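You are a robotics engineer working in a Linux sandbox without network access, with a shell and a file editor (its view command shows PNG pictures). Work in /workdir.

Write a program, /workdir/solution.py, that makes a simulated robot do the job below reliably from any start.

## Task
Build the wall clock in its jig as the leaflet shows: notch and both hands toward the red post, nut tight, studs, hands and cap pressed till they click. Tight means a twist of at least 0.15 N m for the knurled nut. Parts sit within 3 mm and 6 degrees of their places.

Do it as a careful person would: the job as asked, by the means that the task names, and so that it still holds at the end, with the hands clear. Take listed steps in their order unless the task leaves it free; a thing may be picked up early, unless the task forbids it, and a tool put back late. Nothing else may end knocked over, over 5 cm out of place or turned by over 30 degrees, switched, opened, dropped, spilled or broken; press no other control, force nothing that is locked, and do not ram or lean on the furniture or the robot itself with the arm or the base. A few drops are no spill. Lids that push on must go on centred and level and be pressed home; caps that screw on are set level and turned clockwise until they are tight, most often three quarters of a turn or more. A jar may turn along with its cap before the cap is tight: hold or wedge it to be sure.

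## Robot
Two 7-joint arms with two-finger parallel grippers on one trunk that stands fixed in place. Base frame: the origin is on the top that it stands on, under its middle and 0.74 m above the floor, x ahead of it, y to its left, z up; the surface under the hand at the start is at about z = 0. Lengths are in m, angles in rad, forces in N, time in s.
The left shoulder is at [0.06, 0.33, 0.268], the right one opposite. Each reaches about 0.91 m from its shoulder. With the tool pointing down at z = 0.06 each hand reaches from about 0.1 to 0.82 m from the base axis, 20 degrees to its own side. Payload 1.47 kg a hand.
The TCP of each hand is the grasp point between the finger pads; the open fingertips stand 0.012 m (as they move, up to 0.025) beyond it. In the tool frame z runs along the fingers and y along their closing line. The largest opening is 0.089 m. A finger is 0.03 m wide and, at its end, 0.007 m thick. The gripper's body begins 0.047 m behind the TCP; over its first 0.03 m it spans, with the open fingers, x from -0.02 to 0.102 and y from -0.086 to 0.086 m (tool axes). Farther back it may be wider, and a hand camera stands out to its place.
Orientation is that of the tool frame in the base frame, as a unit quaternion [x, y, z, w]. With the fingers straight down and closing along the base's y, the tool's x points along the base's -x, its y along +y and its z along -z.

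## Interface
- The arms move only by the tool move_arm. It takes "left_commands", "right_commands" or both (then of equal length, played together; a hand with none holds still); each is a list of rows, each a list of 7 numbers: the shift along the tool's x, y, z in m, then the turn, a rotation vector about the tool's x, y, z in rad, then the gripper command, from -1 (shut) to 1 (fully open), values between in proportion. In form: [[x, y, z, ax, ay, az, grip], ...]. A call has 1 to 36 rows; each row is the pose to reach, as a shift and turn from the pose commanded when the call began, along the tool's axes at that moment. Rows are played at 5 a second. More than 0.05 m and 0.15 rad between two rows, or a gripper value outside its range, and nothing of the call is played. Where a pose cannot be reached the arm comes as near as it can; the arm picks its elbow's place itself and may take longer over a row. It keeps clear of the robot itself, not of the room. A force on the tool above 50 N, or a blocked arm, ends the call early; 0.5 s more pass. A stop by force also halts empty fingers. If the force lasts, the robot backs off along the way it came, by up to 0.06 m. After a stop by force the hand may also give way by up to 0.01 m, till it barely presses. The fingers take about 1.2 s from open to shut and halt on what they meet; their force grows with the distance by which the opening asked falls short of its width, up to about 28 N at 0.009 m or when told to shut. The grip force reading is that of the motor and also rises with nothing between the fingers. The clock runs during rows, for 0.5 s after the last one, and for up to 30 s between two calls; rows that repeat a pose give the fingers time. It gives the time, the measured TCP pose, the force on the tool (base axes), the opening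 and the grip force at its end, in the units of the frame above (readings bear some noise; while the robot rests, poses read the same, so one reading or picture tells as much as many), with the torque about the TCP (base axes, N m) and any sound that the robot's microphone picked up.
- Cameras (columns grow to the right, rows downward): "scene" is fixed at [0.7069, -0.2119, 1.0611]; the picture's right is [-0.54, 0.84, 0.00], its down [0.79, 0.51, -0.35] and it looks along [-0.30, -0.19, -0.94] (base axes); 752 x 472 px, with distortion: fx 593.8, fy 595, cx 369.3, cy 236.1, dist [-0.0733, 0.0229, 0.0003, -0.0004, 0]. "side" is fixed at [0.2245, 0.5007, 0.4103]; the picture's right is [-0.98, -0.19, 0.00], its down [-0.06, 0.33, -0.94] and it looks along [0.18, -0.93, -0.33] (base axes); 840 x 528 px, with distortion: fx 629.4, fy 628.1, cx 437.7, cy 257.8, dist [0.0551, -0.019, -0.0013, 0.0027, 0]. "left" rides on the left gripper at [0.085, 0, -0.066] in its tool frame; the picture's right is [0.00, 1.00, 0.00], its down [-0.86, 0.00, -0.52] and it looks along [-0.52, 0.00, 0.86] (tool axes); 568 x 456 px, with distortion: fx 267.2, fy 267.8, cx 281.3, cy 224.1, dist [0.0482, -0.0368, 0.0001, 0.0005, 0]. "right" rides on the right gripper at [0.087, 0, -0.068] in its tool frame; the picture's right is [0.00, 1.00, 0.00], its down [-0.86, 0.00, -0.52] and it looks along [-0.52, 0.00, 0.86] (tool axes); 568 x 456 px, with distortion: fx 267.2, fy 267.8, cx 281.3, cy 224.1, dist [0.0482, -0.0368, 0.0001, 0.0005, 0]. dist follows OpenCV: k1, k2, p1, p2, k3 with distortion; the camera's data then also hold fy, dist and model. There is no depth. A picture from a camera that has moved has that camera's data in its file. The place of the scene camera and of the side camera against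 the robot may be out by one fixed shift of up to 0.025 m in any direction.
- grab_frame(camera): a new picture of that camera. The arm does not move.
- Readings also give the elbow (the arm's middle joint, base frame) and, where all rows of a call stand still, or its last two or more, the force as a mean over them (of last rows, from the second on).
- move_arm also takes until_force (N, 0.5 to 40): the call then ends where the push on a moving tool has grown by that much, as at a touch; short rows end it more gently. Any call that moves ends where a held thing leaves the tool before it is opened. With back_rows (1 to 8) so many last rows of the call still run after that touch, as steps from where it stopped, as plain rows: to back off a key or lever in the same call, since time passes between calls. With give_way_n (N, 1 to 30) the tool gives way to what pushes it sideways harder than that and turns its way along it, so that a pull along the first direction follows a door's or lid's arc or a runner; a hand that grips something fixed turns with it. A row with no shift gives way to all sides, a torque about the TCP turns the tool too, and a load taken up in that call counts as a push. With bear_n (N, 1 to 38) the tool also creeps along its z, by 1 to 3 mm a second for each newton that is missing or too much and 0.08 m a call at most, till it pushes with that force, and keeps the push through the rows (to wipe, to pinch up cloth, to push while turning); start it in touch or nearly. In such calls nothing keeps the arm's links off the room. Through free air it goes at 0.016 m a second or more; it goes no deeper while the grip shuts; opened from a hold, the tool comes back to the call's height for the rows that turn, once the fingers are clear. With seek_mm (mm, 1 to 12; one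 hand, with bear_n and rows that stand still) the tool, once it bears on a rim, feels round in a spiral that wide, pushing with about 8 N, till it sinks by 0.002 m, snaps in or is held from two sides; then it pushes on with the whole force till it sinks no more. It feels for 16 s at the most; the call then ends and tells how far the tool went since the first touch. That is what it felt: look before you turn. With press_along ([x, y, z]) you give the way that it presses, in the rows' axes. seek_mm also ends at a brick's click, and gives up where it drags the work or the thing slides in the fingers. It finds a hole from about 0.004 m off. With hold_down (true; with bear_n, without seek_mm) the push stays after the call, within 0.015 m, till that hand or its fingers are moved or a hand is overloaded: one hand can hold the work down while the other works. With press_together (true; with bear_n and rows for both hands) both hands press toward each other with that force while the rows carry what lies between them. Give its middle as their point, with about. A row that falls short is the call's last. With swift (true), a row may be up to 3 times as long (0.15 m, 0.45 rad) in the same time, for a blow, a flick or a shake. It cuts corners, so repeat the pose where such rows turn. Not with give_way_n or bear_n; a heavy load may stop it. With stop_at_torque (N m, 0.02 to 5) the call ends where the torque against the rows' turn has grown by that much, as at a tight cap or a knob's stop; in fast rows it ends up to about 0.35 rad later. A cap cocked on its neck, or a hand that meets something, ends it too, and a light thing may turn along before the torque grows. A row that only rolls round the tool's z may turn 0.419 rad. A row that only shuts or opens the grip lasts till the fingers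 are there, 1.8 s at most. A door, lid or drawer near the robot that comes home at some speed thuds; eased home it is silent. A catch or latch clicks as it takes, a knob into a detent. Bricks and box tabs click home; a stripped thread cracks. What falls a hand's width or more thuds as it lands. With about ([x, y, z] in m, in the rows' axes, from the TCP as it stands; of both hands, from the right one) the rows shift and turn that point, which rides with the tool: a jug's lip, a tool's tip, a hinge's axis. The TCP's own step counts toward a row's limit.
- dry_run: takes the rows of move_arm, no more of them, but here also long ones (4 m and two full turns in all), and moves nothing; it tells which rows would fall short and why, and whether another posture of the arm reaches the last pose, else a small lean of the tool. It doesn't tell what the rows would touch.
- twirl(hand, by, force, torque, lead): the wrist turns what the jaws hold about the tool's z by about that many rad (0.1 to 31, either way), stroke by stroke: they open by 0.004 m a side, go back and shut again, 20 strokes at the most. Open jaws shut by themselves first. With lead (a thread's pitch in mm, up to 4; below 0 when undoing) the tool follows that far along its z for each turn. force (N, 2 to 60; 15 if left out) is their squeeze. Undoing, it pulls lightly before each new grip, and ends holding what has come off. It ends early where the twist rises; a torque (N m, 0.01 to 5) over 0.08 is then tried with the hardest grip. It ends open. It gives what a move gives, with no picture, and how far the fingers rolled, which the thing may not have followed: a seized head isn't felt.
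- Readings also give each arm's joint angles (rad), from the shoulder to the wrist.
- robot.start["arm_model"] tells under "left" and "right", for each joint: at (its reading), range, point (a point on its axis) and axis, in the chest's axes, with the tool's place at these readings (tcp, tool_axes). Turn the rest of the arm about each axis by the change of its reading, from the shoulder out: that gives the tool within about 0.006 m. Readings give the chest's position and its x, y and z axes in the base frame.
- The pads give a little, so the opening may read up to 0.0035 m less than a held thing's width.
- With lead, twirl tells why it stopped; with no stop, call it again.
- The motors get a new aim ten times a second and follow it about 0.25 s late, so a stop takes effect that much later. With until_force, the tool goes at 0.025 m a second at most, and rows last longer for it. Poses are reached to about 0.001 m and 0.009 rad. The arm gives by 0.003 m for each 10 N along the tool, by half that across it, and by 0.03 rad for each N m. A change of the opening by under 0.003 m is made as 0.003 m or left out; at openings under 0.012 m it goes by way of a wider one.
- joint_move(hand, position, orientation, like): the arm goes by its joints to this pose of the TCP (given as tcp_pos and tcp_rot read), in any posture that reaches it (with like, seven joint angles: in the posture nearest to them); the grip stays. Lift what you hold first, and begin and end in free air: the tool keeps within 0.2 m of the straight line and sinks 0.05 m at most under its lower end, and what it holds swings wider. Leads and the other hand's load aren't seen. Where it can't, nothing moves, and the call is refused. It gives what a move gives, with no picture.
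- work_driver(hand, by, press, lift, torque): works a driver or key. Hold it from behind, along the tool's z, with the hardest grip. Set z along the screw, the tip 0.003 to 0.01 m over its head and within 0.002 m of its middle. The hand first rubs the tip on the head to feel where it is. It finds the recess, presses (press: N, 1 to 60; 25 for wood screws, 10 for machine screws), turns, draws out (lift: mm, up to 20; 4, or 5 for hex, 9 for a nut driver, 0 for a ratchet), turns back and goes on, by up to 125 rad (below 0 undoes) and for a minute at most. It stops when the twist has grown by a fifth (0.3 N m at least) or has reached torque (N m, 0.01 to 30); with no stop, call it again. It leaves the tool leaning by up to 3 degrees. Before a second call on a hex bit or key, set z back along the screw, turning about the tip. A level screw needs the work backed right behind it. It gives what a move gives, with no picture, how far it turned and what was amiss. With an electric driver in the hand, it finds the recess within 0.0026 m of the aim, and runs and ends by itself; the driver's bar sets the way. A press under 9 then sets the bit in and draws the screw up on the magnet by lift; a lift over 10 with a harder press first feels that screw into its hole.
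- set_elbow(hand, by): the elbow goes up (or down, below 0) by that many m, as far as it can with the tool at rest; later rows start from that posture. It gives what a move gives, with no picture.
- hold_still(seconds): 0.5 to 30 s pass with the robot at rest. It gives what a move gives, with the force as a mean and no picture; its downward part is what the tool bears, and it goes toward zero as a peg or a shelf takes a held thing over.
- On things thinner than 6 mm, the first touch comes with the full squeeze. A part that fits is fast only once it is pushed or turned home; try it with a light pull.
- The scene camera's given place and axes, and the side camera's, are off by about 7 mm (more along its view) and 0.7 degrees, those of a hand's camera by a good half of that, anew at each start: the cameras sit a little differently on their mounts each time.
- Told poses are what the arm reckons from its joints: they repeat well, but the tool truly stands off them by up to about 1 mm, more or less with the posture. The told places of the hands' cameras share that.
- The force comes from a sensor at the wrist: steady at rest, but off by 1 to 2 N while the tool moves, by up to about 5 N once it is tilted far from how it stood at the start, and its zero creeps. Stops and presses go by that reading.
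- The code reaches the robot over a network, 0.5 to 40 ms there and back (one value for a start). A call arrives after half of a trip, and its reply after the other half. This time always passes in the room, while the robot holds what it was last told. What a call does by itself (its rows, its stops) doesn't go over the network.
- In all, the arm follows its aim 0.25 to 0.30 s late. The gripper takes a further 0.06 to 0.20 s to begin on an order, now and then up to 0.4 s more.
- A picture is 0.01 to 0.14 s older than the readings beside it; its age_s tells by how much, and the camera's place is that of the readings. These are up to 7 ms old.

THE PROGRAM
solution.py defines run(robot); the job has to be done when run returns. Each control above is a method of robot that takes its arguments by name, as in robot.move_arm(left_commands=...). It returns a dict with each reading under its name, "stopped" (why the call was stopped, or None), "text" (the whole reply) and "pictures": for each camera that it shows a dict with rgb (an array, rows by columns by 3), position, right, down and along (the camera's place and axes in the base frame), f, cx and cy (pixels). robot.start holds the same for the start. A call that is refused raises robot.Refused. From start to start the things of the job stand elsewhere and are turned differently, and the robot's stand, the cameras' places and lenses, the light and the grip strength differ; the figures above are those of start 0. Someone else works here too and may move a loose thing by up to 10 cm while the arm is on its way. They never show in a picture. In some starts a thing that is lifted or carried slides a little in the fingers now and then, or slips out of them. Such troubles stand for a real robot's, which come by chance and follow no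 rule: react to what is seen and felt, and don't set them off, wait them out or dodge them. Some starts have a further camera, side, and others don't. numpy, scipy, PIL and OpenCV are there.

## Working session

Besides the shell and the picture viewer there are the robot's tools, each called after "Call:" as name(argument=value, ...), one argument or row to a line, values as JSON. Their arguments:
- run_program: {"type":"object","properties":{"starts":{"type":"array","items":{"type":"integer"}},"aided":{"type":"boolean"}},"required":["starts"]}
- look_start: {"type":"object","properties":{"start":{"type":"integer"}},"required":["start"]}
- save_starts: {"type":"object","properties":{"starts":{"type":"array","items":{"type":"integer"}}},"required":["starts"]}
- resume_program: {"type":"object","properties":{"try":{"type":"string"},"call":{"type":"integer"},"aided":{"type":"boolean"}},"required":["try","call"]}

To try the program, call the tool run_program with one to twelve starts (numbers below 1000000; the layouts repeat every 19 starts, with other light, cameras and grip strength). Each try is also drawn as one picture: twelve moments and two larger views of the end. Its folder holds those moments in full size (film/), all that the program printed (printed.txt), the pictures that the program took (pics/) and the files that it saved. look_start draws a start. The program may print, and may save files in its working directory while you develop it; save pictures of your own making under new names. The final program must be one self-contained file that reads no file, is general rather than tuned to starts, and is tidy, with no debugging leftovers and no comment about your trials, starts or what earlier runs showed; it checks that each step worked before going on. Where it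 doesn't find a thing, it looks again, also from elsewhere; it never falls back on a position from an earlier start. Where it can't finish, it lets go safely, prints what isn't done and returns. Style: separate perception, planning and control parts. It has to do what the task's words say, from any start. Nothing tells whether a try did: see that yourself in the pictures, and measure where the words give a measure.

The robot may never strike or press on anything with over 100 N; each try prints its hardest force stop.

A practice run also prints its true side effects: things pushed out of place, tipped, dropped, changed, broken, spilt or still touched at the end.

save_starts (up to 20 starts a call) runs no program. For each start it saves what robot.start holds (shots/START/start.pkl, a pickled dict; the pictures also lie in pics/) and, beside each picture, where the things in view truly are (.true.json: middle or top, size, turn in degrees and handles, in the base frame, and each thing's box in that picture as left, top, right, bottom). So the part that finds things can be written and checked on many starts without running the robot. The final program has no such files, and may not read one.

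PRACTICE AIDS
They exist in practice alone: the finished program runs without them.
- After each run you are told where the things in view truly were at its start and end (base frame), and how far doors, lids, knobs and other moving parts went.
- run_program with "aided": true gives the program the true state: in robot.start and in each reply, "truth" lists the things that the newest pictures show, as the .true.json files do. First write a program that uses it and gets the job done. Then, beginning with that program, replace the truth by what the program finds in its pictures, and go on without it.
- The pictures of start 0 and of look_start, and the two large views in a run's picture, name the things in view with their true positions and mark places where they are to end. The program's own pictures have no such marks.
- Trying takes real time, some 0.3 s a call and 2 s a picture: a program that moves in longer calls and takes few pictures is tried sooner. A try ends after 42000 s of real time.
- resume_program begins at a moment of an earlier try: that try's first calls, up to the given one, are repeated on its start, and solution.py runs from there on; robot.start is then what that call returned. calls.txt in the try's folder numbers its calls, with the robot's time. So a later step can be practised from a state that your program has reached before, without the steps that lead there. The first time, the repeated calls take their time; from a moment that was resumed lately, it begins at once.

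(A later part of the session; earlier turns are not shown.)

```bash
cd /workdir; cat src/45_rig.py
```

```text
class Rig:
    """The working arm with its camera and its load, moving among the things on the bench."""

    SIGHTING_OFFSETS = [(-0.05, 0, 0), (-0.03, 0.04, 0), (-0.03, -0.04, 0), (0, 0.045, 0), (0, -0.045, 0), (0, 0, -0.01)]

    def __init__(self, arm, bench):
        self.arm, self.bench = arm, bench
        self.mount = np.eye(4)
        self.load = None
        self.dropped = None  # what has slipped out, and where
        self.snaps_at_take = 0
        self.misses = []  # the grasps in which the fingers have failed to get a thing
        self.berth = 0.006  # the room that the hand leaves when it comes up to a part from the side

    @property
    def load_pose(self):
        return self.arm.pose @ self.load.held

    @property
    def has_taken(self):
        """Whether the last grasp has lifted its thing, even if that has since slipped out."""
        return self.load is not None or self.dropped is not None

    def balls(self, opening=None):
        balls = gripper_balls(self.arm.opening if opening is None else opening)
        return balls if self.load is None else np.r_[balls, self.load.balls()]

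    def rate(self, chains, margin=0.004, opening=None, solids=None):
        """For each chain of poses, the cost of passing it, and the postures along it."""
        solids = self.bench.obstacles() if solids is None else solids
        if not len(chains):
            return np.zeros(0), []
        rated = self.arm.planner.postures(chains, self.balls(opening), solids, self.arm.posture, margin, 0.1 if self.load else 0.03)
        return np.array([cost for cost, _ in rated]), [postures for _, postures in rated]

    def travel(self, posture, pose, roam):
        """Goes through free air to a pose, in this posture, and tells whether it got there."""
        arm = self.arm
        for _ in range(2):
            route = arm.planner.path(arm.posture, posture, self.balls(), self.bench.obstacles(), bool(self.load), roam)
            if route is None:
                log('no path', roam)  #DBG
                return False
            arrived = arm.follow(route, pose)
            self.check_load()
            if arm.reply["stopped"]:
                self.bench.surprises.append(Ball(arm.pose[:3, 3] + 0.05 * unit((pose - arm.pose)[:3, 3]), 0.03))
                raise Trouble("the arm ran into something")
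            if arrived:
                return True
        return False

    def go(self, chains, margin=0.004, bias=0.0, opening=None, solids=None, roam=True):
        """Goes to the start of the best chain of poses that the arm can pass, and tells which it is, or None.

        It makes a detour only if it can't get to any of the best in a plain way."""
        costs, postures = self.rate(chains, margin, opening, solids)
        best = list(np.argsort(costs + bias)[:min(4, np.isfinite(costs).sum())])
        for roaming, index in list(itertools.product(sorted({False, roam}), best)):
            if index in best and self.travel(postures[index][0], chains[index][0], roaming):
                if len(chains[index]) == 1 or self.arm.can_pass(chains[index][1:]):
                    return index
                best.remove(index)
        log('NO WAY', len(chains), np.isfinite(costs).sum())  #DBG
        return None

    def reach(self, chains, place_name, **options):
        index = self.go(chains, **options)
        if index is None:
            self.bench.surprises.clear()  # they are only guesses, and may be what bars the way
            raise Trouble(f"the arm found no way to {place_name}")
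        return index

    def withdraw(self, target, stride):
        """Goes straight to a pose in free air, even if the report of a lost load cuts the move short."""
        if not self.arm.move(target, stride) and self.arm.lost_load:
            self.arm.move(target, stride)

    def rise(self, height):
        """Lifts the tool, past the face's rim, until the fingertips stand at least at this height."""
        missing, sidestep = height - lowest_corner(self.arm.aim), self.bench.way_out(self.arm.aim, self.balls())
        if missing > 0.002:
            if sidestep.any():
                log('SIDESTEP', mm(sidestep))  #DBG
                self.arm.shift(sidestep, until_force=5)
            self.withdraw(shifted(self.arm.aim, missing * Z), 0.02)

    # Looking

    def view(self):
        self.arm.wait(0.5)
        view = View(self.arm.picture(), self.mount, self.arm.pose, self.arm.opening)
        _snap(self, _caller())  #DBG
        return view

    def arm_solids(self):
        """The whole arm as it stands, for the pictures of a fixed camera."""
        centres, radii = self.arm.kinematics.balls(self.arm.posture, gripper_balls(self.arm.opening)[-23:])
        return self.arm.planner.own_base + self.bench.other_arm + [Ball(*ball) for ball in zip(centres[0], radii)]

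    def screens(self, but=None):
        """What may hide a thing from the hand camera."""
        return self.bench.room()[1:4] + self.bench.things(but) + self.bench.other_arm + self.arm.planner.own_base

    def look_at(self, target, distance, azimuths=ALL_ROUND, elevations=(1.3,)):
        """A view of a target from one of these directions, earlier elevations preferred, or None."""
        screens = [solid for solid in self.screens() if solid.distance(target) > 0.0045]
        for farther, lower in ((0.0, 0.0), (0.05, 0.2), (0.1, 0.2)):
            options = [(viewpoint(target, distance + farther, azimuth, elevation - lower), 0.4 * rank)
                       for rank, elevation in enumerate(elevations) for azimuth in azimuths]
            options = [option for option in options if not hidden(screens, place(option[0], CAMERA_PLACE), target[None], 0.004)[0]]
            if self.go([[pose] for pose, _ in options], 0.008, np.array([bias for _, bias in options])) is not None:
                return self.view()
        return None

    def look_twice(self, target, distance, elevations):
        """Views of a target from two sides, as far as the arm gets there."""
        first = self.look_at(target, distance, ALL_ROUND, elevations)
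        if first is None:
            return []
        second = self.look_at(target, distance, other_sides(first, target), elevations)
        return [first] if second is None else [first, second]

    # Taking and setting down

    def sighting_ways(self, grasp, solids):
        """Straight ways to above a grasp from where its part looks different; the last comes from above."""
        balls = gripper_balls(grasp.width + grasp.gap)
        ways = [[grasp.back(0.025 + 0.03 * share) @ make_pose(share * np.array(offset)) for share in (1, 0.8, 0.6, 0.4, 0.2)]
                for offset in self.SIGHTING_OFFSETS]
        rooms = [min((distance_to(solids, place(tool, balls[:, :3])) - balls[:, 3]).min() for tool in way) for way in ways]
        return [way for way, room in zip(ways[:-1], rooms) if room > self.berth] + ways[-1:]

    def approach(self, grasps, but, margin, bias=0.0):
        """Brings the open hand over the best of the grasps. Gives its index and two views of the part, or None."""
        solids = self.bench.obstacles(but)
        costs = np.array([grasp.cost + 3 * sum(map(grasp.likeness, self.misses)) for grasp in grasps]) + bias
        for opening in {grasp.width + grasp.gap for grasp in grasps}:
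            group = [index for index, grasp in enumerate(grasps) if grasp.width + grasp.gap == opening]
            costs[group] += self.rate([grasps[index].chain() for index in group], margin, opening, solids)[0]
        for index in np.argsort(costs)[:min(3, np.isfinite(costs).sum())]:
            grasp = grasps[index]
            self.arm.set_opening(grasp.width + grasp.gap)
            chains = [way + grasp.chain() for way in self.sighting_ways(grasp, solids)]
            log('sighting ways', len(chains))  #DBG
            if self.go(chains, margin, 0.3 * np.arange(len(chains)), grasp.width + grasp.gap, solids) is not None:
                aside = self.view()
                if not self.arm.move(grasp.back(0.025), until_force=6):
                    self.misses.append(grasp)
                    self.berth += 0.005
                    raise Trouble("the hand met something on its way to a part")
                return index, [aside, self.view()]
        return None

    def poise(self, grasp):
        """Brings the hand exactly onto the last straight stretch before a grasp, and tells how long that is."""
        short = min(0.015, grasp.headroom or np.inf)
        self.arm.settle(grasp.back(short), (grasp.back(short + 0.005) - grasp.back(short))[:3, 3], 0.0004)
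        return short

    def take(self, grasp, thing, pose, squeeze=0.0):
        """Lowers the hand into a grasp, shuts it to the opening `squeeze` and lifts the thing that lies at the pose."""
        arm, way, surface = self.arm, grasp.way, grasp.spare is not None
        self.misses.append(grasp)
        short, unloaded = self.poise(grasp), arm.wrench
        for _ in range(2):
            touched = arm.touch((short + 0.005 * surface) * way, 2.5 if surface else 4, 0.002)
            short = (grasp.tool[:3, 3] - arm.pose[:3, 3]) @ way
            if short < 0.0025:
                break
        log('  take: touched', touched, 'short', mm(short))  #DBG
        if short > 0.0025:
            arm.move(grasp.back(0.04))
            raise Trouble(f"the fingers met something above the {thing.name}")
        if surface and (grasp.spare or not touched):
            arm.shift(-(grasp.spare if touched else 0.005) * way)
        for _ in range(3):
            arm.set_opening(squeeze)
            if not arm.reply["stopped"]:
                break
            arm.set_opening(grasp.width + grasp.gap)
        arm.wait(0.5)
        least = min(grasp.width, thing.width) if isinstance(thing, Body) else grasp.width
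        load, arm.lost_load = Load(thing, squared(inverse(arm.pose) @ pose), arm.opening, arm.pose), False
        log('  held', mm((inverse(load.origin) @ pose)[:3, 3]), mm(load.width))  #DBG
        if not (least - 0.0035 < load.width < grasp.width + 0.0025 and self.comes_loose(grasp, unloaded)):
            arm.set_opening(grasp.width + grasp.gap)
            for distance in (LOW_HEADROOM, 0.035):
                self.withdraw(grasp.back(distance), 0.012)
            raise Trouble(f"the fingers missed the {thing.name}")
        self.load, self.snaps_at_take, self.misses = load, arm.snaps, []
        self.withdraw(grasp.back(0.035), 0.012)
        self.check_load()

    def comes_loose(self, grasp, unloaded):
        """Begins to lift what the fingers have shut on, and tells whether it follows."""
        self.withdraw(grasp.back(LOW_HEADROOM), 0.012)
        pull = (self.arm.wrench - unloaded)[:3] @ grasp.way
        log('  pull', round(pull, 1))  #DBG
        return pull < 7 or not self.arm.touch((grasp.back(0.03) - self.arm.aim)[:3, 3], 20, 0.002)

    def check_load(self, look=False):
        """Raises Trouble if what the hand held has left it, or has turned in it.

        The opening tells little about the soft rubber washer, so that is looked for, on any doubt or on request."""
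        arm, load = self.arm, self.load
        if load is None or not (look or arm.lost_load or arm.opening < load.width - 0.0017):
            return
        if not look:
            arm.wait(1.5)
        if load.thing is RUBBER and shows_rubber(self.view(), self.load_pose):
            arm.lost_load, load.width = False, arm.opening
            return
        arm.lost_load = False
        if arm.opening > arm.asked_opening + 0.003:
            load.width = arm.opening
            raise Trouble(f"the {load.thing.name} turned in the fingers")
        self.dropped, self.load = (load.thing, self.load_pose[:3, 3]), None
        raise Trouble(f"the {load.thing.name} slipped out of the fingers")

    def release(self, gap=0.008):
        width, self.load = self.load.width, None
        self.arm.set_opening(width + gap)
        self.arm.lost_load = False

    def set_down(self, tools, solids=None, bias=0.0):
        """Puts the load down with the tool at the best of these poses, and tells where it then lies."""
        chains = [[tool @ make_pose(-0.04 * Z), shifted(tool, 0.006 * Z)] for tool in tools]
        tool = tools[self.reach(chains, "a place to set its load down", margin=0.0, bias=bias, solids=solids)]
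        self.arm.move(shifted(tool, 0.008 * Z), until_force=5)
        self.arm.touch(-0.011 * Z, 2.5)
        self.check_load()
        pose = self.load_pose
        self.release()
        self.arm.move(self.arm.aim @ make_pose(-0.04 * Z))
        return pose

    def begin_stroke(self, strokes, opening, name, solids):
        """Goes to above the start of the best of the strokes, and gives that stroke."""
        chains, costs = [start.chain() + end.chain()[::-1] for start, end in strokes], [start.cost for start, _ in strokes]
        self.misses = []
        self.arm.set_opening(opening)
        start, end = strokes[self.reach(chains, f"the {name}", margin=0.0, bias=costs, solids=solids)]  #DBG
        log('DRAG', name, len(strokes), mm((end.tool - start.tool)[:3, 3] @ self.bench.jig[:3, :3]), 'lean', np.degrees(np.arccos(-start.tool[2, 2])), start.headroom, start.cost)  #DBG
        return start, end  #DBG
        return strokes[self.reach(chains, f"the {name}", margin=0.0, bias=costs, solids=solids)]

    def drag(self, part, pose):
        """Draws a flat part that the fingers cannot get round toward the open."""
        arm, solids = self.arm, self.bench.obstacles()
        start, end = self.begin_stroke(drags(part, pose, solids + arm.planner.no_hand_zone), 0.0, part.name, solids)
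        if arm.touch(-(self.poise(start) + 0.006) * Z, 2.5):
            arm.play([arm.aim] * 8 + arm.line(shifted(arm.aim, (end.tool - start.tool)[:3, 3]), 0.003), **arm.bearing_down(2.5))
        arm.move(end.back(0.025), until_force=8)

    def push(self, item):
        """Pushes a loose part that the fingers cannot get round toward the open."""
        arm, solids = self.arm, self.bench.obstacles(item)
        strokes = pushes(item, self.bench.level_under(item), solids + arm.planner.no_hand_zone)
        start, end = self.begin_stroke(strokes, PUSH_OPENING, item.body.name, solids)
        if not arm.touch(-self.poise(start) * Z, 2.5):
            arm.touch((end.tool - start.tool)[:3, 3], 5, 0.002)
            item.pose = shifted(item.pose, 0.7 * (arm.pose - start.tool)[:3, 3] * (1, 1, 0))
        arm.move(replace(end, tool=arm.aim).back(0.025), until_force=8)

    def let_go(self):
        """The last resort: lowers the load onto whatever lies below it and opens the fingers there."""
        self.arm.touch(-lowest_corner(self.arm.aim) * Z, stride=0.005)
        self.release()
        self.arm.move(self.arm.aim @ make_pose(-0.04 * Z))

    # Fitting

    def insert(self, seat, search, start, force=2.5, doubt=None, tries=9, on_retry=None):
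        """Lowers the load from the height `start` to its seat, trying offsets until it has passed all barriers.

        With `doubt` the tool feels round for the hole, unless the load is through by that much already.
        `on_retry` is called, if given, whenever the load has been lifted again."""
        arm, offset = self.arm, np.zeros(3)
        for _ in range(tries):
            above = seat @ flat_pose(*offset, start - seat[2, 3])
            arm.settle(above @ inverse(self.load.held), 0.004 * Z, about=self.load.held[:3, 3])
            self.check_load()
            landed = inverse(seat) @ self.load_pose
            for _ in range(3):
                touched = arm.touch((seat[2, 3] - 0.002 - self.load_pose[2, 3]) * Z, force)
                height = self.load_pose[2, 3]
                near_seat = search.is_through(height) and height < seat[2, 3] + 0.008
                if not touched or search.explains(height) or near_seat:
                    break
            log('  insert', self.load.thing.name, 'offset', mm(landed[:2, 3]), round(np.degrees(yaw_of(landed)), 2), 'stop', mm(height), touched)  #DBG
            if doubt and not search.is_through(height + doubt):
                arm.seek()
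                log('  seek', mm((inverse(seat) @ self.load_pose)[:2, 3]), mm(self.load_pose[2, 3]))  #DBG
            self.check_load()
            if search.is_through(self.load_pose[2, 3]) and np.linalg.norm((self.load_pose - seat)[:2, 3]) < 0.0065:
                return
            if 'peek' in _LOG: _LOG['peek']('stopped')  #DBG
            offset = search.stopped((*landed[:2, 3], yaw_of(landed)), height)
            arm.shift((start - self.load_pose[2, 3]) * Z, stride=0.005)
            if on_retry:
                on_retry()
        raise Trouble(f"the {self.load.thing.name} did not go on")

    def press_home(self, tools, opening, point, share, on_touch):
        """Presses with the fingertips, which touch at each of these tool poses.

        The push acts on the line that lies by `share` of the way from the tool's axis to the point.
        `on_touch` is called, if given, before it begins. Tells whether the fingers met anything."""
        arm, snaps = self.arm, self.arm.snaps
        arm.set_opening(opening)
        nearest = min(tools, key=lambda tool: np.linalg.norm(turn_of(inverse(tool) @ arm.aim)))
        step = inverse(nearest) @ arm.aim
        if np.linalg.norm(step[:2, 3]) > 0.005 or np.linalg.norm(turn_of(step)) > 0.3:
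            chains = [[shifted(tool, 0.035 * Z), shifted(tool, 0.016 * Z)] for tool in tools]
            nearest = tools[self.reach(chains, "a part that is to be pressed", margin=0.001)]
        arm.settle(shifted(nearest, 0.014 * Z), 0.005 * Z, 0.0004)
        unloaded = arm.wrench
        for _ in range(2):
            touched = arm.touch((nearest[2, 3] - 0.004 - arm.aim[2, 3]) * Z, 2.5)
            if not touched or arm.pose[2, 3] < nearest[2, 3] + 0.003:
                break
        log('  press from', mm(arm.pose[:3, 3] - nearest[:3, 3]), touched)  #DBG
        if touched:
            if on_touch and arm.snaps == snaps:
                on_touch()
            arm.press(unloaded, 0.006, share * place(inverse(nearest), point)[1])
        arm.move(shifted(nearest, 0.03 * Z))
        return touched or arm.snaps > snaps
```

```bash
cd /workdir; cat src/50_job.py | head -420
```

```text
# ======================================================================================================================
# The job
# ======================================================================================================================

def find_jig(arms, pictures):
    """A first guess at the jig's pose. Where it doesn't show, the hands go up, turn and look again."""
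    for _ in range(5):
        found = []
        for camera, picture in pictures.items():
            view = View(picture, tool=arms[camera].pose if camera in arms else None)
            score, pose = search([view], JIG_MARKS, (-0.1, -0.85), (0.9, 0.85), np.arange(36) * np.pi / 18)[0]
            found.append((score + 0.2 * (camera in arms and score > 0.6), pose, view))
        score, pose, view = max(found, key=lambda result: result[0])
        log('jig', score, pose[:2, 3], np.degrees(yaw_of(pose)))  #DBG
        if score > 0.6:
            turns = np.radians(np.arange(-9, 10))
            return search([view], JIG_MARKS, (-0.02, -0.02), (0.02, 0.02), turns, pose, 0.002)[0][1]
        for arm in arms.values():
            outward = np.sign(arm.kinematics.shoulder[1])
            arm.move(turned(shifted(arm.aim, 0.03 * Z), arm.aim[:3, 3], 0.6 * outward * Z), until_force=8)
            arm.wait()
        pictures = {camera: arms["left"].picture(camera) for camera in pictures}
    raise Trouble("the jig was not found")


def park(idle, working, bench):
    """Takes the idle arm out of the way and enters it on the bench's map."""
    shoulder = idle.kinematics.shoulder
    centres, radii = working.kinematics.balls(working.posture, gripper_balls(FULL_OPENING)[-12:])
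    bench.other_arm = [Ball(centre, radius + 0.02) for centre, radius in zip(centres[0], radii)]
    bench.other_arm.append(Box.spanning(bench.jig, (0.41, -2, 0), (1, 2, 2)))  # the jig's turn is not yet well known
    poses = [hand_down(shoulder * (1, 1, 0) + 0.21 * heading(yaw) + 0.55 * Z, yaw + np.pi + turn)
             for yaw in np.radians(np.arange(-90, 91, 10)) for turn in (-0.8, 0.0, 0.8)]
    gaps = np.array([np.linalg.norm(pose[:3, 3] - place(bench.jig, (0, -0.25, 0.3))) for pose in poses])
    Rig(idle, bench).go([[pose] for pose in poses], 0.02, 3 * np.maximum(0.65 - gaps, 0))
    centres, radii = idle.kinematics.balls(idle.posture, np.array([(0, 0, z, 0.11) for z in (-0.05, -0.15, -0.25)]))
    bench.other_arm = [Ball(*ball) for ball in zip(centres[0], radii)] + [Column(shoulder, 0.1, 0, 0.37)]
    working.reply = idle.reply


class Job:
    """The steps of the leaflet. Each raises Trouble if it has not worked, and may then be tried again."""

    HOVER = SHAFT_TIP + 0.022  # height of a part's underside while it is lined up with the shaft
    TIGHT = 0.22  # N m
    ATTEMPTS = 11

    def __init__(self, robot):
        self.robot = robot
        self.arm = self.bench = self.rig = self.scout = None
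        self.due = None  # the part that is on its way to the shaft
        self.pinch = self.on_stand = None  # how the face was taken, and how it lay then
        self.entry = None  # the hole into which the level hand has last set a stud
        self.faults = []

    def steps(self):
        return [("finding the jig and the parts", self.get_bearings),
                ("making room", self.make_room),
                ("measuring the shaft", lambda: self.scout.sight_shaft(MOVEMENT_TOP + 0.003)),
                ("the hanger", lambda: self.mount_flat(HANGER)),
                ("the rubber washer", lambda: self.mount_flat(RUBBER)),
                ("the clock face", self.mount_face),
                ("the brass washer", lambda: self.mount_flat(BRASS)),
                ("putting the nut on", lambda: self.lay_on(NUT)),
                ("tightening the nut", self.tighten_nut),
                *[(f"hour stud {number}", partial(self.mount_stud, number)) for number in range(1, 5)],
                ("the hour hand", lambda: self.mount_hand(HOUR)),
                ("the minute hand", lambda: self.mount_hand(MINUTE)),
                ("the cap", self.mount_cap)]

    # Preparing

    def get_bearings(self):
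        """Finds the jig, picks the arm that works, calibrates its camera and finds the other things."""
        if self.arm is None:
            arms = {side: Arm(self.robot, side) for side in ("left", "right")}
            self.bench = bench = Bench(find_jig(arms, self.robot.start["pictures"]))
            self.arm, idle = sorted(arms.values(), key=lambda arm: np.linalg.norm(arm.kinematics.shoulder - bench.jig[:3, 3]))
            self.rig = Rig(self.arm, bench)
            self.scout = Scout(self.rig)
            _watch_over(self)  #DBG
            park(idle, self.arm, bench)
            self.arm.set_opening(0.03)
        self.scout.take_stock(self.scout.calibrate())

    def make_room(self):
        """Moves the loose parts away that the hand would run into, or that the mounted face would cover."""
        bench = self.bench
        pinch = self.choose_pinch()
        passes = [(tool, Pinch.OPENING) for tool in pinch.chain(bench.face, bench.face_seat)]
        passes += [(grasp.tool, grasp.width + grasp.gap) for part, pose in bench.waiting.items()
                   for grasp in part_grasps(part, pose, bench.things(part))[:2]]
        bench.reserve(passes)
        tries = {}
        for _ in range(30):
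            items = [item for item in bench.loose if bench.in_the_way(item) and tries.get(item, 0) < 6]
            if not items:
                return
            item = min(items, key=lambda item: tries.get(item, 0))
            tries[item] = tries.get(item, 0) + 1
            try:
                if self.still_there(item) and bench.in_the_way(item):
                    self.lay_aside(item)
            except Trouble:
                log('TROUBLE making room')  #DBG
                self.recover()

    def choose_pinch(self):
        """The best way to take the face to the jig. If there is none, the face is first turned on its stand."""
        rig, bench = self.rig, self.bench

        def rate(chains):
            return rig.rate(chains, 0.002, Pinch.OPENING, bench.room() + bench.things(bench.face) + bench.other_arm)[0]

        pinches = [Pinch(angle, side) for angle in np.radians(np.arange(20, 341, 5)) for side in (1, -1)]
        reachable = np.isfinite(rate([pinch.ending(bench.face_seat) for pinch in pinches]))
        pinches = [pinches[index] for index in np.flatnonzero(reachable)]
        for _ in range(4):
            self.scout.measure_face()
            chains = [pinch.chain(bench.face, bench.face_seat) for pinch in pinches]
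            costs = rate(chains)
            if np.isfinite(costs).any():
                costs += [2.0 * bench.crowding(chain, Pinch.OPENING) for chain in chains]
                log('pinch', np.degrees(pinches[np.argmin(costs)].angle), pinches[np.argmin(costs)].side, np.sort(costs)[:5])  #DBG
                return pinches[np.argmin(costs)]
            turns = np.radians([20, -20, 30, -30, 40, -40, 55, -55, 75, -75, 110, -110, 150, -150])
            counts = np.array([np.isfinite(rate([pinch.chain(bench.face @ flat_pose(0, 0, turn), bench.face_seat)
                                                 for pinch in pinches])).sum() for turn in turns])
            log('turn', counts)  #DBG
            if not counts.any():
                break
            self.turn_face([np.clip(turns[index], -1, 1) for index in np.argsort(np.abs(turns) - counts) if counts[index]])
        raise Trouble("the arm cannot take the face by its rim")

    def turn_face(self, angles):
        """Turns the face on its stand, with a finger in its notch, by one of these angles, earlier ones first."""
        arm, face = self.arm, self.bench.face
        arm.set_opening(0.05)
        ways = list(itertools.product(angles, (1, -1), (0, np.pi), (0.0, 0.3, -0.3)))
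        chains = [[notch_hook(face, share * angle, height, *way) for share, height in ((0, 0.02), (0.5, 0.007), (1, 0.007))]
                  for angle, *way in ways]
        bias = np.array([0.3 * angles.index(angle) + 8 * abs(lean) for angle, _, _, lean in ways])
        angle, *way = ways[self.rig.reach(chains, "the notch of the face", margin=0.002, bias=bias)]
        arm.move(notch_hook(face, 0, 0.004, *way), until_force=5)
        if arm.move(notch_hook(face, 0, -0.007, *way), stride=0.002, until_force=3):
            arm.play([notch_hook(face, share * angle, -0.007, *way) for share in np.linspace(0, 1, 18)[1:]])
        arm.shift(0.035 * Z)

    # Loose parts

    def still_there(self, item):
        """Measures a loose part; if it has gone, finds it again and tells that it had."""
        if self.scout.confirm(item):
            return True
        self.scout.look_for(item.body, item.centre)
        return False

    def take_item(self, item, grasps, margin, bias=0.0):
        """Takes a loose part in the best of the grasps and tells whether the arm could reach any."""
        rig, bench = self.rig, self.bench
        approached = rig.approach(grasps, item, margin, bias)
        if approached is None:
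            return False
        index, views = approached
        pose, mismatch = relocate_item(views, item, rig.screens() + bench.neighbours(item)) or (item.pose, 0.0)
        log('relocate', mm((pose - item.pose)[:3, 3]), np.degrees(turn_of(pose @ inverse(item.pose))), mismatch)  #DBG
        _tell(rig, item.body, pose)  #DBG
        if mismatch > 1.5 * MISMATCH_LIMIT:
            rig.misses.append(grasps[index])
            raise Trouble(f"the {item.body.name} has moved")
        try:
            rig.take(grasps[index].following(item.pose, pose), item.body, pose)
        finally:
            if rig.has_taken:
                bench.loose.remove(item)
        return True

    def lay_aside(self, item):
        """Puts a loose part down at an open spot, in the way in which it has to be taken to be mounted."""
        bench = self.bench
        solids = bench.obstacles(item) + self.arm.planner.no_hand_zone
        grasps = [grasp for gap in (0.008, 0.004, 0.002) for grasp in shifting_grasps(item, bench.level_under(item), gap, solids)]
        if len(self.rig.misses) < 3 and self.take_item(item, grasps, 0.0, 0.6 * righting_costs(grasps, item.body, item.pose)):
            self.put_away()
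        else:
            self.rig.push(item)

    def put_away(self):
        """Sets what the hand holds down at an open spot, turned toward the way in which it can be mounted."""
        rig, bench, thing, held = self.rig, self.bench, self.rig.load.thing, self.rig.load.held
        rig.rise(0.06)
        spots = bench.free_spots(rig.load_pose[:3, 3], self.arm.kinematics.shoulder)[:40:4]
        ways = setting_down(thing, held)
        options = [(flat_pose(*spot[:2], yaw) @ tool, rank + 0.1 * order) for order, spot in enumerate(spots) for yaw in ALL_ROUND[::2]
                   for rank, (_, tool) in enumerate(ways)]
        tools, bias = map(np.array, zip(*options))
        if isinstance(thing, Body):
            later = rig.rate([regrasp(thing, tool @ held).chain() for tool in tools], 0.0, thing.width + 0.011)[0]
            bench.loose.append(Item(thing, rig.set_down(tools, bias=np.minimum(later, 12) + bias)))
        else:
            pose = rig.set_down(tools, bias=bias)
            rig.rise(0.06)
            self.scout.look_for(thing, pose[:3, 3])

    def fetch(self, body):
        """Gets a loose part into the hand, in a grasp in which it can be mounted."""
        bench = self.bench
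        for _ in range(5):
            if not any(item.body is body for item in bench.loose):
                self.scout.look_for(body)
            item = max((item for item in bench.loose if item.body is body), key=bench.readiness)
            item.attempts += 1
            if not self.still_there(item):
                continue
            if self.take_item(item, mounting_grasps(item, bench.level_under(item)), 0.002):
                self.rig.rise(0.06)
                return
            self.lay_aside(item)
        raise Trouble(f"no {body.name} could be taken")

    # Parts that go on the shaft

    def take_part(self, part):
        """Gets a flat part into the hand, and tells whether it can be mounted in that grasp."""
        rig, bench = self.rig, self.bench
        if part not in bench.waiting:
            self.scout.look_for(part)
        guess = bench.waiting[part]
        astray = bool(np.abs(guess - bench.board @ flat_pose(*part.slot, RIDGE_TOP))[:3, 3].max() > 0.003)
        grasps = [] if on_its_rim(guess) else part_grasps(part, guess, bench.obstacles(part), astray)
        later = np.array([min(rig.rate(self.shaft_chains(part, inverse(grasp.tool) @ guess)[::3], 0.0, grasp.width)[0]) for grasp in grasps])
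        if astray:
            grasps += makeshift_grasps(part, guess, bench.obstacles(part))
            later = np.pad(later, (0, len(grasps) - len(later)), constant_values=np.inf)
        costs = np.minimum(later, 20 + righting_costs(grasps, part, guess) if astray else np.inf)
        approached = None if astray and len(rig.misses) > 2 else rig.approach(grasps, part, -0.001, costs)
        if approached is None:
            if astray:
                rig.dropped = part, bench.waiting.pop(part)[:3, 3]
                rig.drag(part, guess)
            raise Trouble(f"the fingers cannot get at the {part.name}")
        index, views = approached
        views = [view for view in views if not (on_its_rim(guess) or bench.face_hides(guess[:3, 3], view))]
        spreads = (0.003, 0.003, 0.001, 1e-6, 1e-6, 0.04 if part.blade else 1e-6)
        pose, support = fit_outline(views, part_outline(part, guess[2, 2] < 0), guess, (), spreads, 7)
        log('part', part.name, mm(place(inverse(guess), pose[:3, 3])), np.degrees(yaw_of(inverse(guess) @ pose)), support, 'lean', np.degrees(np.arccos(-grasps[index].tool[2, 2])), 'cost', grasps[index].cost, later[index])  #DBG
        _tell(rig, part, pose)  #DBG
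        if views and support < (0.4 if astray else 0.5):
            rig.rise(guess[2, 3] + 0.08)
            self.scout.track(part)
            raise Trouble(f"the {part.name} has moved")
        if bench.dial is None:
            self.scout.align_scene_camera()
        try:
            rig.take(grasps[index].following(guess, pose), part, pose, (grasps[index].width - 0.0025) * (part is RUBBER))
        finally:
            if rig.has_taken:
                del bench.waiting[part]
        rig.rise(max(0.07, guess[2, 3] + 0.045))
        return np.isfinite(later[index])

    def shaft_chains(self, part, held):
        """The ways for the tool to bring a part, held like this, down over the shaft."""
        return [[self.bench.shaft @ flat_pose(0, 0, turn, z) @ inverse(held) for z in (self.HOVER, SHAFT_TIP + 0.008)]
                for turn in ([0.0] if part.blade else ALL_ROUND)]

    def thread(self, part):
        """Lowers the part in the hand over the shaft, and gives the wrist's reading from before it touched."""
        rig, bench = self.rig, self.bench
        turn = ALL_ROUND[rig.reach(self.shaft_chains(part, rig.load.held), "the shaft", margin=0.002)]
        rig.check_load(look=part is RUBBER)
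        if part in (HOUR, MINUTE):
            self.scout.sight_held_hand()
        search = HoleSearch(shaft_barriers(part.hole, part.seat), (0.0005, 0.0005, 0.0), 0.0012 if part is CAP else 0.0025)
        self.arm.wait(0.5)
        unloaded = self.arm.wrench
        rig.insert(bench.shaft @ flat_pose(0, 0, turn, part.seat), search, SHAFT_TIP + 0.003, doubt=0.0013 * (part is not HANGER))
        return unloaded

    def aim_hand(self, part):
        """Turns the clock hand that the fingers hold or bear on straight, by sight, and tells whether it is."""
        rig, arm, seat = self.rig, self.arm, self.bench.seat(part)
        hub = seat[:3, 3] + 0.001 * Z if rig.load is None else rig.load_pose[:3, 3]
        for _ in range(4):
            skew, cover = locate_blade(rig.view(), shifted(seat, hub - seat[:3, 3]), part)
            log('in hand', part.name, [0, 0, float(np.degrees(skew))], cover, 'aim', rig.load is None)  #DBG
            _tell(rig, part, seat)  #DBG
            if cover < BLADE_COVER or abs(skew) < np.radians(1.2):
                return cover >= BLADE_COVER
            arm.move(turned(arm.aim, hub, -skew * Z), swing=0.04, rest=1)
        return False

    def lay_on(self, part):
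        """Brings a part onto the shaft, unless it is there already."""
        self.due = part
        if part not in self.bench.stack:
            if part in BODIES:
                self.fetch(BODIES[part])
            elif not self.take_part(part):
                self.put_away()
                raise Trouble(f"the {part.name} had to be turned first")
            unloaded = self.thread(part)
            if part in (HOUR, MINUTE) and not self.has_clicked and self.aim_hand(part):
                self.arm.press(unloaded, 0.001)
                self.arm.touch(-0.004 * Z)
            self.rig.release(0.012 if part is NUT else 0.006)
            self.bench.stack.append(part)

    def check_on_shaft(self, part):
        """Makes sure by sight that a part lies on its seat, and tells by how much it is turned there."""
        for _ in range(3):
            self.rig.rise(SHAFT_TIP + 0.015)
            error, support = self.scout.measure_seated(part)
            if support < 0.3 or np.linalg.norm(error[:2, 3]) > 0.006:
                if self.has_clicked:
                    return 0.0
                self.write_off(part)
            if place(error, -0.02 * X)[2] < 0.006 or part not in (HANGER, RUBBER, BRASS):
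                return yaw_of(error) + 0.4 * error[2, 1]  # the hanger's edge rides up on the rib to which it is turned
            self.push_down(part, yaw_of(error))
        raise Trouble(f"the {part.name} is stuck on the thread")

    def push_down(self, part, turn):
        """Pushes a part that hangs cocked on the thread down to its seat, with a finger on either side of the shaft."""
        arm, seat = self.arm, self.bench.seat(part)
        top = seat[:3, 3] + (part.height + 0.003) * Z
        tools = [fingers_at(top, yaw_of(seat) + turn + yaw) for yaw in (0, np.pi)]
        arm.set_opening(0.012)
        tool = tools[self.rig.reach([[shifted(tool, 0.055 * Z)] for tool in tools], f"the {part.name}")]
        arm.settle(shifted(tool, 0.043 * Z), 0.005 * Z, 0.0004)
        for force in (4, 7, 10):
            arm.touch((tool - arm.aim)[2, 3] * Z, force, 0.0015)
            log('push', force, mm((arm.pose - tool)[:3, 3]))  #DBG
            if 'peek' in _LOG: _LOG['peek']('push')  #DBG
            if arm.pose[2, 3] < tool[2, 3] + 0.004:
                return
        arm.seek()
        log('push seek', mm((arm.pose - tool)[:3, 3]))  #DBG

    def write_off(self, part):
        """A part that is not on the shaft after all has to be searched for."""
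        self.bench.stack.remove(part)
        self.rig.dropped = BODIES.get(part, part), self.bench.shaft[:3, 3]
        raise Trouble(f"the {part.name} does not lie on its seat")

    def mount_flat(self, part):
        self.lay_on(part)
        if abs(self.straighten(part)) > SKEW_LIMIT:
            raise Trouble(f"the {part.name} does not point to the red post")

    def straighten(self, part):
        """Turns a part that lies loose on the shaft toward the red post, and tells by how much it is still off."""
        for _ in range(3):
            error = self.check_on_shaft(part)
            if abs(error) < np.radians(2.5):
                return error
            self.turn_on_shaft(part, error)
        return self.check_on_shaft(part)

    def turn_on_shaft(self, part, error):
        """Takes hold of a part that lies askew on its seat, and turns it straight."""
        rig, arm, seat = self.rig, self.arm, self.bench.seat(part)
        hub = make_pose((part.grips[0], 0, max(part.tips, 0.0) + 0.002))
        ways = [[seat @ flat_pose(0, 0, turn) @ hub @ fingers_at(np.zeros(3), yaw) for turn in (error, 0.0)] for yaw in (0, np.pi)]
        arm.set_opening(2 * part.radius + 0.008)
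        askew, straight = ways[rig.reach([[shifted(way[0], 0.05 * Z)] for way in ways], f"the {part.name}")]
        arm.settle(shifted(askew, 0.025 * Z), 0.005 * Z, 0.0004)
        arm.touch(-0.025 * Z, stride=0.002)
        arm.set_opening(0)
        arm.move(shifted(straight, (arm.aim - askew)[2, 3] * Z), swing=0.05, about=place(inverse(askew), seat[:3, 3]), stop_at_torque=0.15)
        arm.set_opening(2 * part.radius + 0.006)

    def mount_face(self):
        self.due = FACE
        if self.bench.dial is None:
            self.take_face()
        elif self.scout.sees_face_seated():
            return
        else:
            self.retake_face()
        self.lay_face()
        self.check_face()

    def take_face(self):
        """Takes the face off its stand by the rim and brings it over the shaft."""
        rig, arm, bench = self.rig, self.arm, self.bench
        self.pinch, self.on_stand = self.choose_pinch(), bench.face
        self.scout.align_scene_camera()
        arm.set_opening(Pinch.OPENING)
        chain = self.pinch.chain(bench.face, bench.face_seat)
        rig.reach([chain], "the rim of the face", margin=0.002, solids=bench.obstacles(bench.face))
        self.pinch_rim([self.pinch.scoop(bench.face, share) for share in np.linspace(0, 1, 13)])
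        arm.move(chain[3], stride=0.012, swing=0.04)
        rig.check_load()
        arm.move(chain[5], stride=0.02, swing=0.06, about=rig.load.held[:3, 3])

    def retake_face(self):
        """Lifts a face that has come to rest short of its seat off the shaft again."""
        rig, arm, bench, dial = self.rig, self.arm, self.bench, self.bench.dial
        arm.set_opening(Pinch.OPENING)
        before = self.pinch.tool(dial, depth=-0.012)
        chain = [shifted(before, 0.04 * Z), before, *self.pinch.ending(bench.face_seat)]
        rig.reach([chain], "the rim of the face", margin=0.002, solids=bench.obstacles(dial))
        arm.move(before, until_force=4)
        self.pinch_rim([self.pinch.tool(dial)])
        bench.face, bench.dial = self.on_stand, None
        arm.move(self.pinch.tool(flat_pose(*dial[:2, 3], yaw_of(dial), Pinch.CARRY)), stride=0.004, about=rig.load.held[:3, 3])

    def pinch_rim(self, way):
        """Brings the open fingers round the rim of the face by way of these poses, and shuts them on it."""
        arm, start = self.arm, self.arm.aim
        arm.move(way[0], stride=0.003, until_force=4)
        if np.linalg.norm((arm.pose - way[0])[:3, 3]) > 0.005:
            arm.move(start)
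            raise Trouble("the fingers ran into the rim of the face")
        arm.play(way)
        arm.set_opening(0)
        arm.wait(0.5)
```

```bash
cd /workdir; sed -n 420,700p src/50_job.py
```

```text
        arm.wait(0.5)
        if not 0.002 < arm.opening < 0.008:
            arm.set_opening(Pinch.OPENING)
            arm.play(way[::-1])
            arm.move(start)
            raise Trouble("the fingers missed the rim of the face")
        arm.lost_load = False
        held = inverse(self.pinch.tool(make_pose(FACE_THICKNESS * Z)))
        self.rig.load = Load(FACE, held, arm.opening, self.pinch.scoop(self.on_stand, 1))

    def lay_face(self):
        """Lowers the face in the hand over the shaft and the red post."""
        rig, arm, bench = self.rig, self.arm, self.bench
        rig.check_load()
        self.scout.sight_held_face()
        post = (RED_POST_TOP + 0.001, RED_POST[0], NOTCH_HALF_WIDTH - RED_POST_RADIUS)
        search = HoleSearch(shaft_barriers(FACE.hole, FACE.seat) + [post], (0.0008, 0.0008, 0.007), 0.0115)
        rig.insert(bench.face_seat, search, SHAFT_TIP + 0.004, force=1.5, tries=12, on_retry=self.scout.sight_held_face)
        rig.release()
        arm.move(arm.aim @ make_pose(-0.026 * Z), stride=0.005)
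        arm.shift(0.07 * Z)
        bench.seat_face()

    def check_face(self):
        if not self.scout.sees_face_seated():
            raise Trouble("the face does not lie on its seat")

    def straddle_nut(self):
        """Brings the open fingers round the nut, just above the face; twirling lets the hand drift."""
        arm, point = self.arm, self.bench.shaft[:3, 3] + (self.bench.dial[2, 3] + 0.003) * Z
        if arm.opening < NUT_BODY.width + 0.008:
            arm.set_opening(NUT_BODY.width + 0.012)
        tool = fingers_at(point, yaw_of(arm.pose))
        if np.linalg.norm((arm.pose - tool)[:3, 3]) > 0.01:
            tools = [fingers_at(point, yaw) for yaw in ALL_ROUND]
            chains = [[shifted(tool, 0.04 * Z), shifted(tool, 0.002 * Z)] for tool in tools]
            tool = tools[self.rig.reach(chains, "the nut", margin=0.001)]
        arm.move(tool, until_force=5)

    def tighten_nut(self):
        """Runs the nut down until the twist rises, and tries it once more with the wrist."""
        arm = self.arm
        self.lay_on(NUT)
        for _ in range(12):
            self.straddle_nut()
            arm.call("twirl", None, hand=arm.side, by=9, torque=self.TIGHT)
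            if arm.reply["stopped"] and "twist" in arm.reply["stopped"]:
                arm.set_opening(0)
                arm.wait(0.5)
                gripped = abs(arm.opening - NUT_BODY.width) < 0.004
                before = arm.pose  #DBG
                twist = arm.line(arm.aim @ make_pose(turn=0.25 * Z), swing=0.015)
                stopped = arm.play(twist, stop_at_torque=0.19)["stopped"]
                log('nut check', gripped, stopped, np.degrees(turn_of(inverse(before) @ arm.pose)), arm.reading('wrist_torque'))  #DBG
                arm.set_opening(NUT_BODY.width + 0.01)
                if gripped and stopped:
                    self.check_on_shaft(NUT)
                    self.check_face()
                    return
        self.check_on_shaft(NUT)
        raise Trouble("the nut did not get tight")

    def mount_hand(self, part):
        """A hand is pressed home while the fingers keep it straight; if it slides in them, it is pressed from above."""

        def aim():
            self.arm.shift(-0.001 * Z)
            self.aim_hand(part)

        self.lay_on(part)
        if not self.has_clicked:
            self.straighten(part)
            self.press_on_shaft(part, 0.008, yaw_of(self.bench.shaft) + np.array([0, np.pi]), aim)
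        if abs(self.check_on_shaft(part)) > SKEW_LIMIT:
            self.faults.append(f"the {part.name} does not point to the red post")

    def mount_cap(self):
        self.lay_on(CAP)
        self.press_on_shaft(CAP, 0.0, yaw_of(self.arm.aim) + ALL_ROUND)
        self.check_on_shaft(CAP)

    def press_on_shaft(self, part, opening, yaws, on_touch=None):
        self.rig.rise(SHAFT_TIP + 0.015)
        top = self.bench.shaft[:3, 3] + (part.seat + part.height + 0.001) * Z
        tools = [hand_down(top + fingertip(opening) * Z, yaw) for yaw in yaws]
        if not self.click(f"the {part.name}", tools, opening, top, on_touch=on_touch):
            self.write_off(part)

    @property
    def has_clicked(self):
        """Whether a click has been heard since the latest part was taken."""
        return self.arm.snaps > self.rig.snaps_at_take

    def click(self, name, tools, opening, point, share=0.0, on_touch=None):
        """Presses a part until it clicks, unless it has clicked on its way in. Tells whether the fingers met it."""
        for more in (1.0, 1.2, 1.35):
            if not self.has_clicked and not self.rig.press_home(tools, opening, point, more * share, on_touch):
                return False
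        if not self.has_clicked:
            self.faults.append(f"{name} did not click")
            log('UNCLICKED', name)  #DBG
        return True

    # Studs. They lie on their sides, so a level hand sets them in; it reaches only some holes, and a hand
    # from above takes them on from there.

    def mount_stud(self, count):
        """Gets the studs in the face up to this count."""
        bench = self.bench
        if len(bench.studs) < count:
            self.enter_stud()
        else:
            self.check_stud()
        if bench.studs[-1] == self.entry and count < 4:
            self.move_stud()
        self.press_stud(bench.studs[-1])
        self.rig.view(); _tell(self.rig, STUD_BODY, bench.hole(bench.studs[-1]))  #DBG

    def enter_stud(self):
        """Sets a loose stud into the open hole that a level hand reaches best."""
        rig, bench = self.rig, self.bench
        self.fetch(STUD_BODY)
        held = rig.load.held
        rig.load.held = held @ flat_pose(0, 0, np.pi * (held[2, 0] > 0))
        rig.view(); _tell(rig, STUD_BODY, rig.load_pose)  #DBG
        ways = list(itertools.product(bench.open_holes, np.radians(np.arange(-60, 61, 12))))
        chains = [[bench.hole(*way) @ make_pose((back, 0, height)) @ inverse(rig.load.held)
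                   for back, height in ((0.03, 0.022), (0, 0.02), (0, 0.004))] for way in ways]
        self.entry, turn = ways[rig.reach(chains, "a hole for a stud", margin=0.001, solids=bench.obstacles(spare=0.025))]
        dial, support = self.scout.measure_dial([rig.view()])
        _tell(rig, STUD_BODY, rig.load_pose)  #DBG
        shift = place(dial, STUD_HOLES[self.entry]) - bench.hole(self.entry)[:3, 3] if support > 0.5 else np.zeros(3)
        self.arm.move(shifted(bench.hole(self.entry, turn), 0.017 * Z) @ inverse(rig.load.held))
        self.set_stud(self.entry, shifted(bench.hole(self.entry, turn), shift), 0.0006)

    def press_stud(self, index):
        """The studs lie beyond the posts that bear the face, so one finger holds it down while the other presses."""
        height, span = STUD_BODY.height + 0.0008, FULL_OPENING + FINGER_THICKNESS
        top = self.bench.hole(index) @ make_pose(height * Z)
        chords = [top @ flat_pose(0, 0, skew) @ make_pose(turn=-height / span * Y) for skew in (-0.44, 0.44)]
        tools = [chord @ hand_down((-FULL_OPENING / 2 - 0.001, 0, fingertip(FULL_OPENING)), side * np.pi / 2)
                 for chord in chords for side in (1, -1)]
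        if not self.click(f"the stud at {3 * (4 - index)} o'clock", tools, FULL_OPENING, top[:3, 3], 0.52):
            raise Trouble("the fingers did not meet the stud")
        self.arm.set_opening(0.03)

    def set_stud(self, index, seat, spread):
        search = HoleSearch([(seat[2, 3] + STUD_PIN, 0.0, 0.0008)], (spread, spread, 0.0))
        self.rig.insert(seat, search, seat[2, 3] + STUD_PIN + 0.003, doubt=STUD_PIN)
        self.rig.release()
        self.bench.studs.append(index)
        self.arm.shift(0.03 * Z)
        self.check_stud()

    def check_stud(self):
        """Makes sure by sight that the latest stud stands in its hole; if not, it has to be searched for."""
        bench = self.bench
        if not self.scout.sees_stud(bench.studs[-1]):
            self.rig.dropped = STUD_BODY, bench.hole(bench.studs.pop())[:3, 3]
            raise Trouble("a stud did not stay in its hole")

    def move_stud(self):
        """Takes the latest stud from above out of its hole and sets it into another."""
        rig, arm, bench = self.rig, self.arm, self.bench
        source, target = bench.studs[-1], bench.open_holes[0]
        pose, way = shifted(bench.hole(source), 0.001 * Z), (bench.hole(target) - bench.hole(source))[:3, 3]
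        grasps = [Grasp(fingers_at(pose[:3, 3] + 0.002 * Z, yaw), STUD_BODY.width, 0.012, spare=None) for yaw in ALL_ROUND + yaw_of(pose)]
        arm.set_opening(grasps[0].width + grasps[0].gap)
        chains = [[grasp.back(0.04), shifted(grasp.back(0.045), way), shifted(grasp.back(0.001), way)] for grasp in grasps]
        grasp = grasps[rig.reach(chains, "a stud in the face", margin=0.001)]
        rig.view(); _tell(rig, STUD_BODY, pose)  #DBG
        try:
            rig.take(grasp, STUD_BODY, pose)
        finally:
            if rig.has_taken:
                bench.studs.pop()
        rig.rise(SHAFT_TIP + 0.016)
        arm.shift(way)
        rig.check_load()
        self.set_stud(target, shifted(pose, way - 0.001 * Z), 0.0004)

    # The whole

    def retrieve(self, thing, point):
        """Finds what has been lost at a point; a part that was lost over the shaft may have fallen into place."""
        bench, part = self.bench, self.due
        if thing is BODIES.get(part, part) and np.linalg.norm((point - bench.shaft[:3, 3])[:2]) < 0.015:
            if part is FACE:
                bench.seat_face()
                return
            error, support = self.scout.measure_seated(part)
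            if support > 0.55 and np.linalg.norm(error[:2, 3]) < 0.006 and error[2, 3] > -0.0012:
                bench.stack.append(part)
                return
        if isinstance(thing, Body):
            self.scout.missing.append(thing)
        if thing is not FACE:
            self.scout.look_for(thing, point)

    def empty_hand(self):
        """Sets down what the hand holds: a flat part goes back to where it lay if it can, the rest to an open spot."""
        rig = self.rig
        for attempt in range(4):
            rig.rise(SHAFT_TIP + 0.025)
            if rig.load is None:
                return
            thing = rig.load.thing
            with suppress(Trouble):
                if thing is FACE:
                    rig.set_down([rig.load.origin])
                elif isinstance(thing, Body) or attempt > 0:
                    self.put_away()
                else:
                    self.bench.waiting[thing] = rig.set_down([rig.load.origin])
        if rig.load is not None:
            raise Trouble(f"the {rig.load.thing.name} could not be set down")

    def recover(self):
        """After a step has failed: puts down what the hand holds, lifts it clear and finds what has been dropped."""
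        rig = self.rig
        self.empty_hand()
        if rig.dropped is not None:
            (thing, point), rig.dropped = rig.dropped, None
            log('DROPPED', thing.name, 'at', mm(place(inverse(self.bench.jig), point)))  #DBG
            self.arm.wait(2); self.arm.set_opening(0.03); rig.look_twice(point * (1, 1, 0) + 0.04 * Z, 0.24, (1.35, 1.1)); _tell(rig, thing, make_pose(point))  #DBG
            self.retrieve(thing, point)

    def stand_clear(self):
        """Leaves the hand empty and well above the clock."""
        with suppress(Trouble, self.robot.Refused):
            self.empty_hand()
        if self.rig.load is not None:
            self.rig.let_go()
        self.rig.rise(0.2)

    def persist(self, step):
        """Tries a step until it works. If it never does, tells what went wrong last."""
        reason = None
        for _ in range(self.ATTEMPTS):
            try:
                if reason is not None and self.rig is not None:
                    self.recover()
                step()
                return None
            except Exception as trouble:  # whatever went wrong, the hand has to let go safely
                log('TROUBLE', trouble, '' if isinstance(trouble, Trouble) else traceback.format_exc())  #DBG
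                if _LOG.get('strict'): raise  #DBG
                reason = str(trouble)
        return reason

    def build(self):
        """Does the steps in turn, and tells what is not done."""
        steps = self.steps()
        for number, (name, step) in enumerate(steps):
            if not _LOG.get('from', 0) <= number <= _LOG.get('to', 99): continue  #DBG
            _save(self, number, name)  #DBG
            reason = self.persist(step)
            if reason is not None:
                self.faults += [f"{name}: {reason}"] + [later for later, _ in steps[number + 1:]]
                break
        if self.rig is not None:
            self.stand_clear()
        return self.faults


def run(robot):
    for shortfall in Job(robot).build():
        print("Not done:", shortfall)
```

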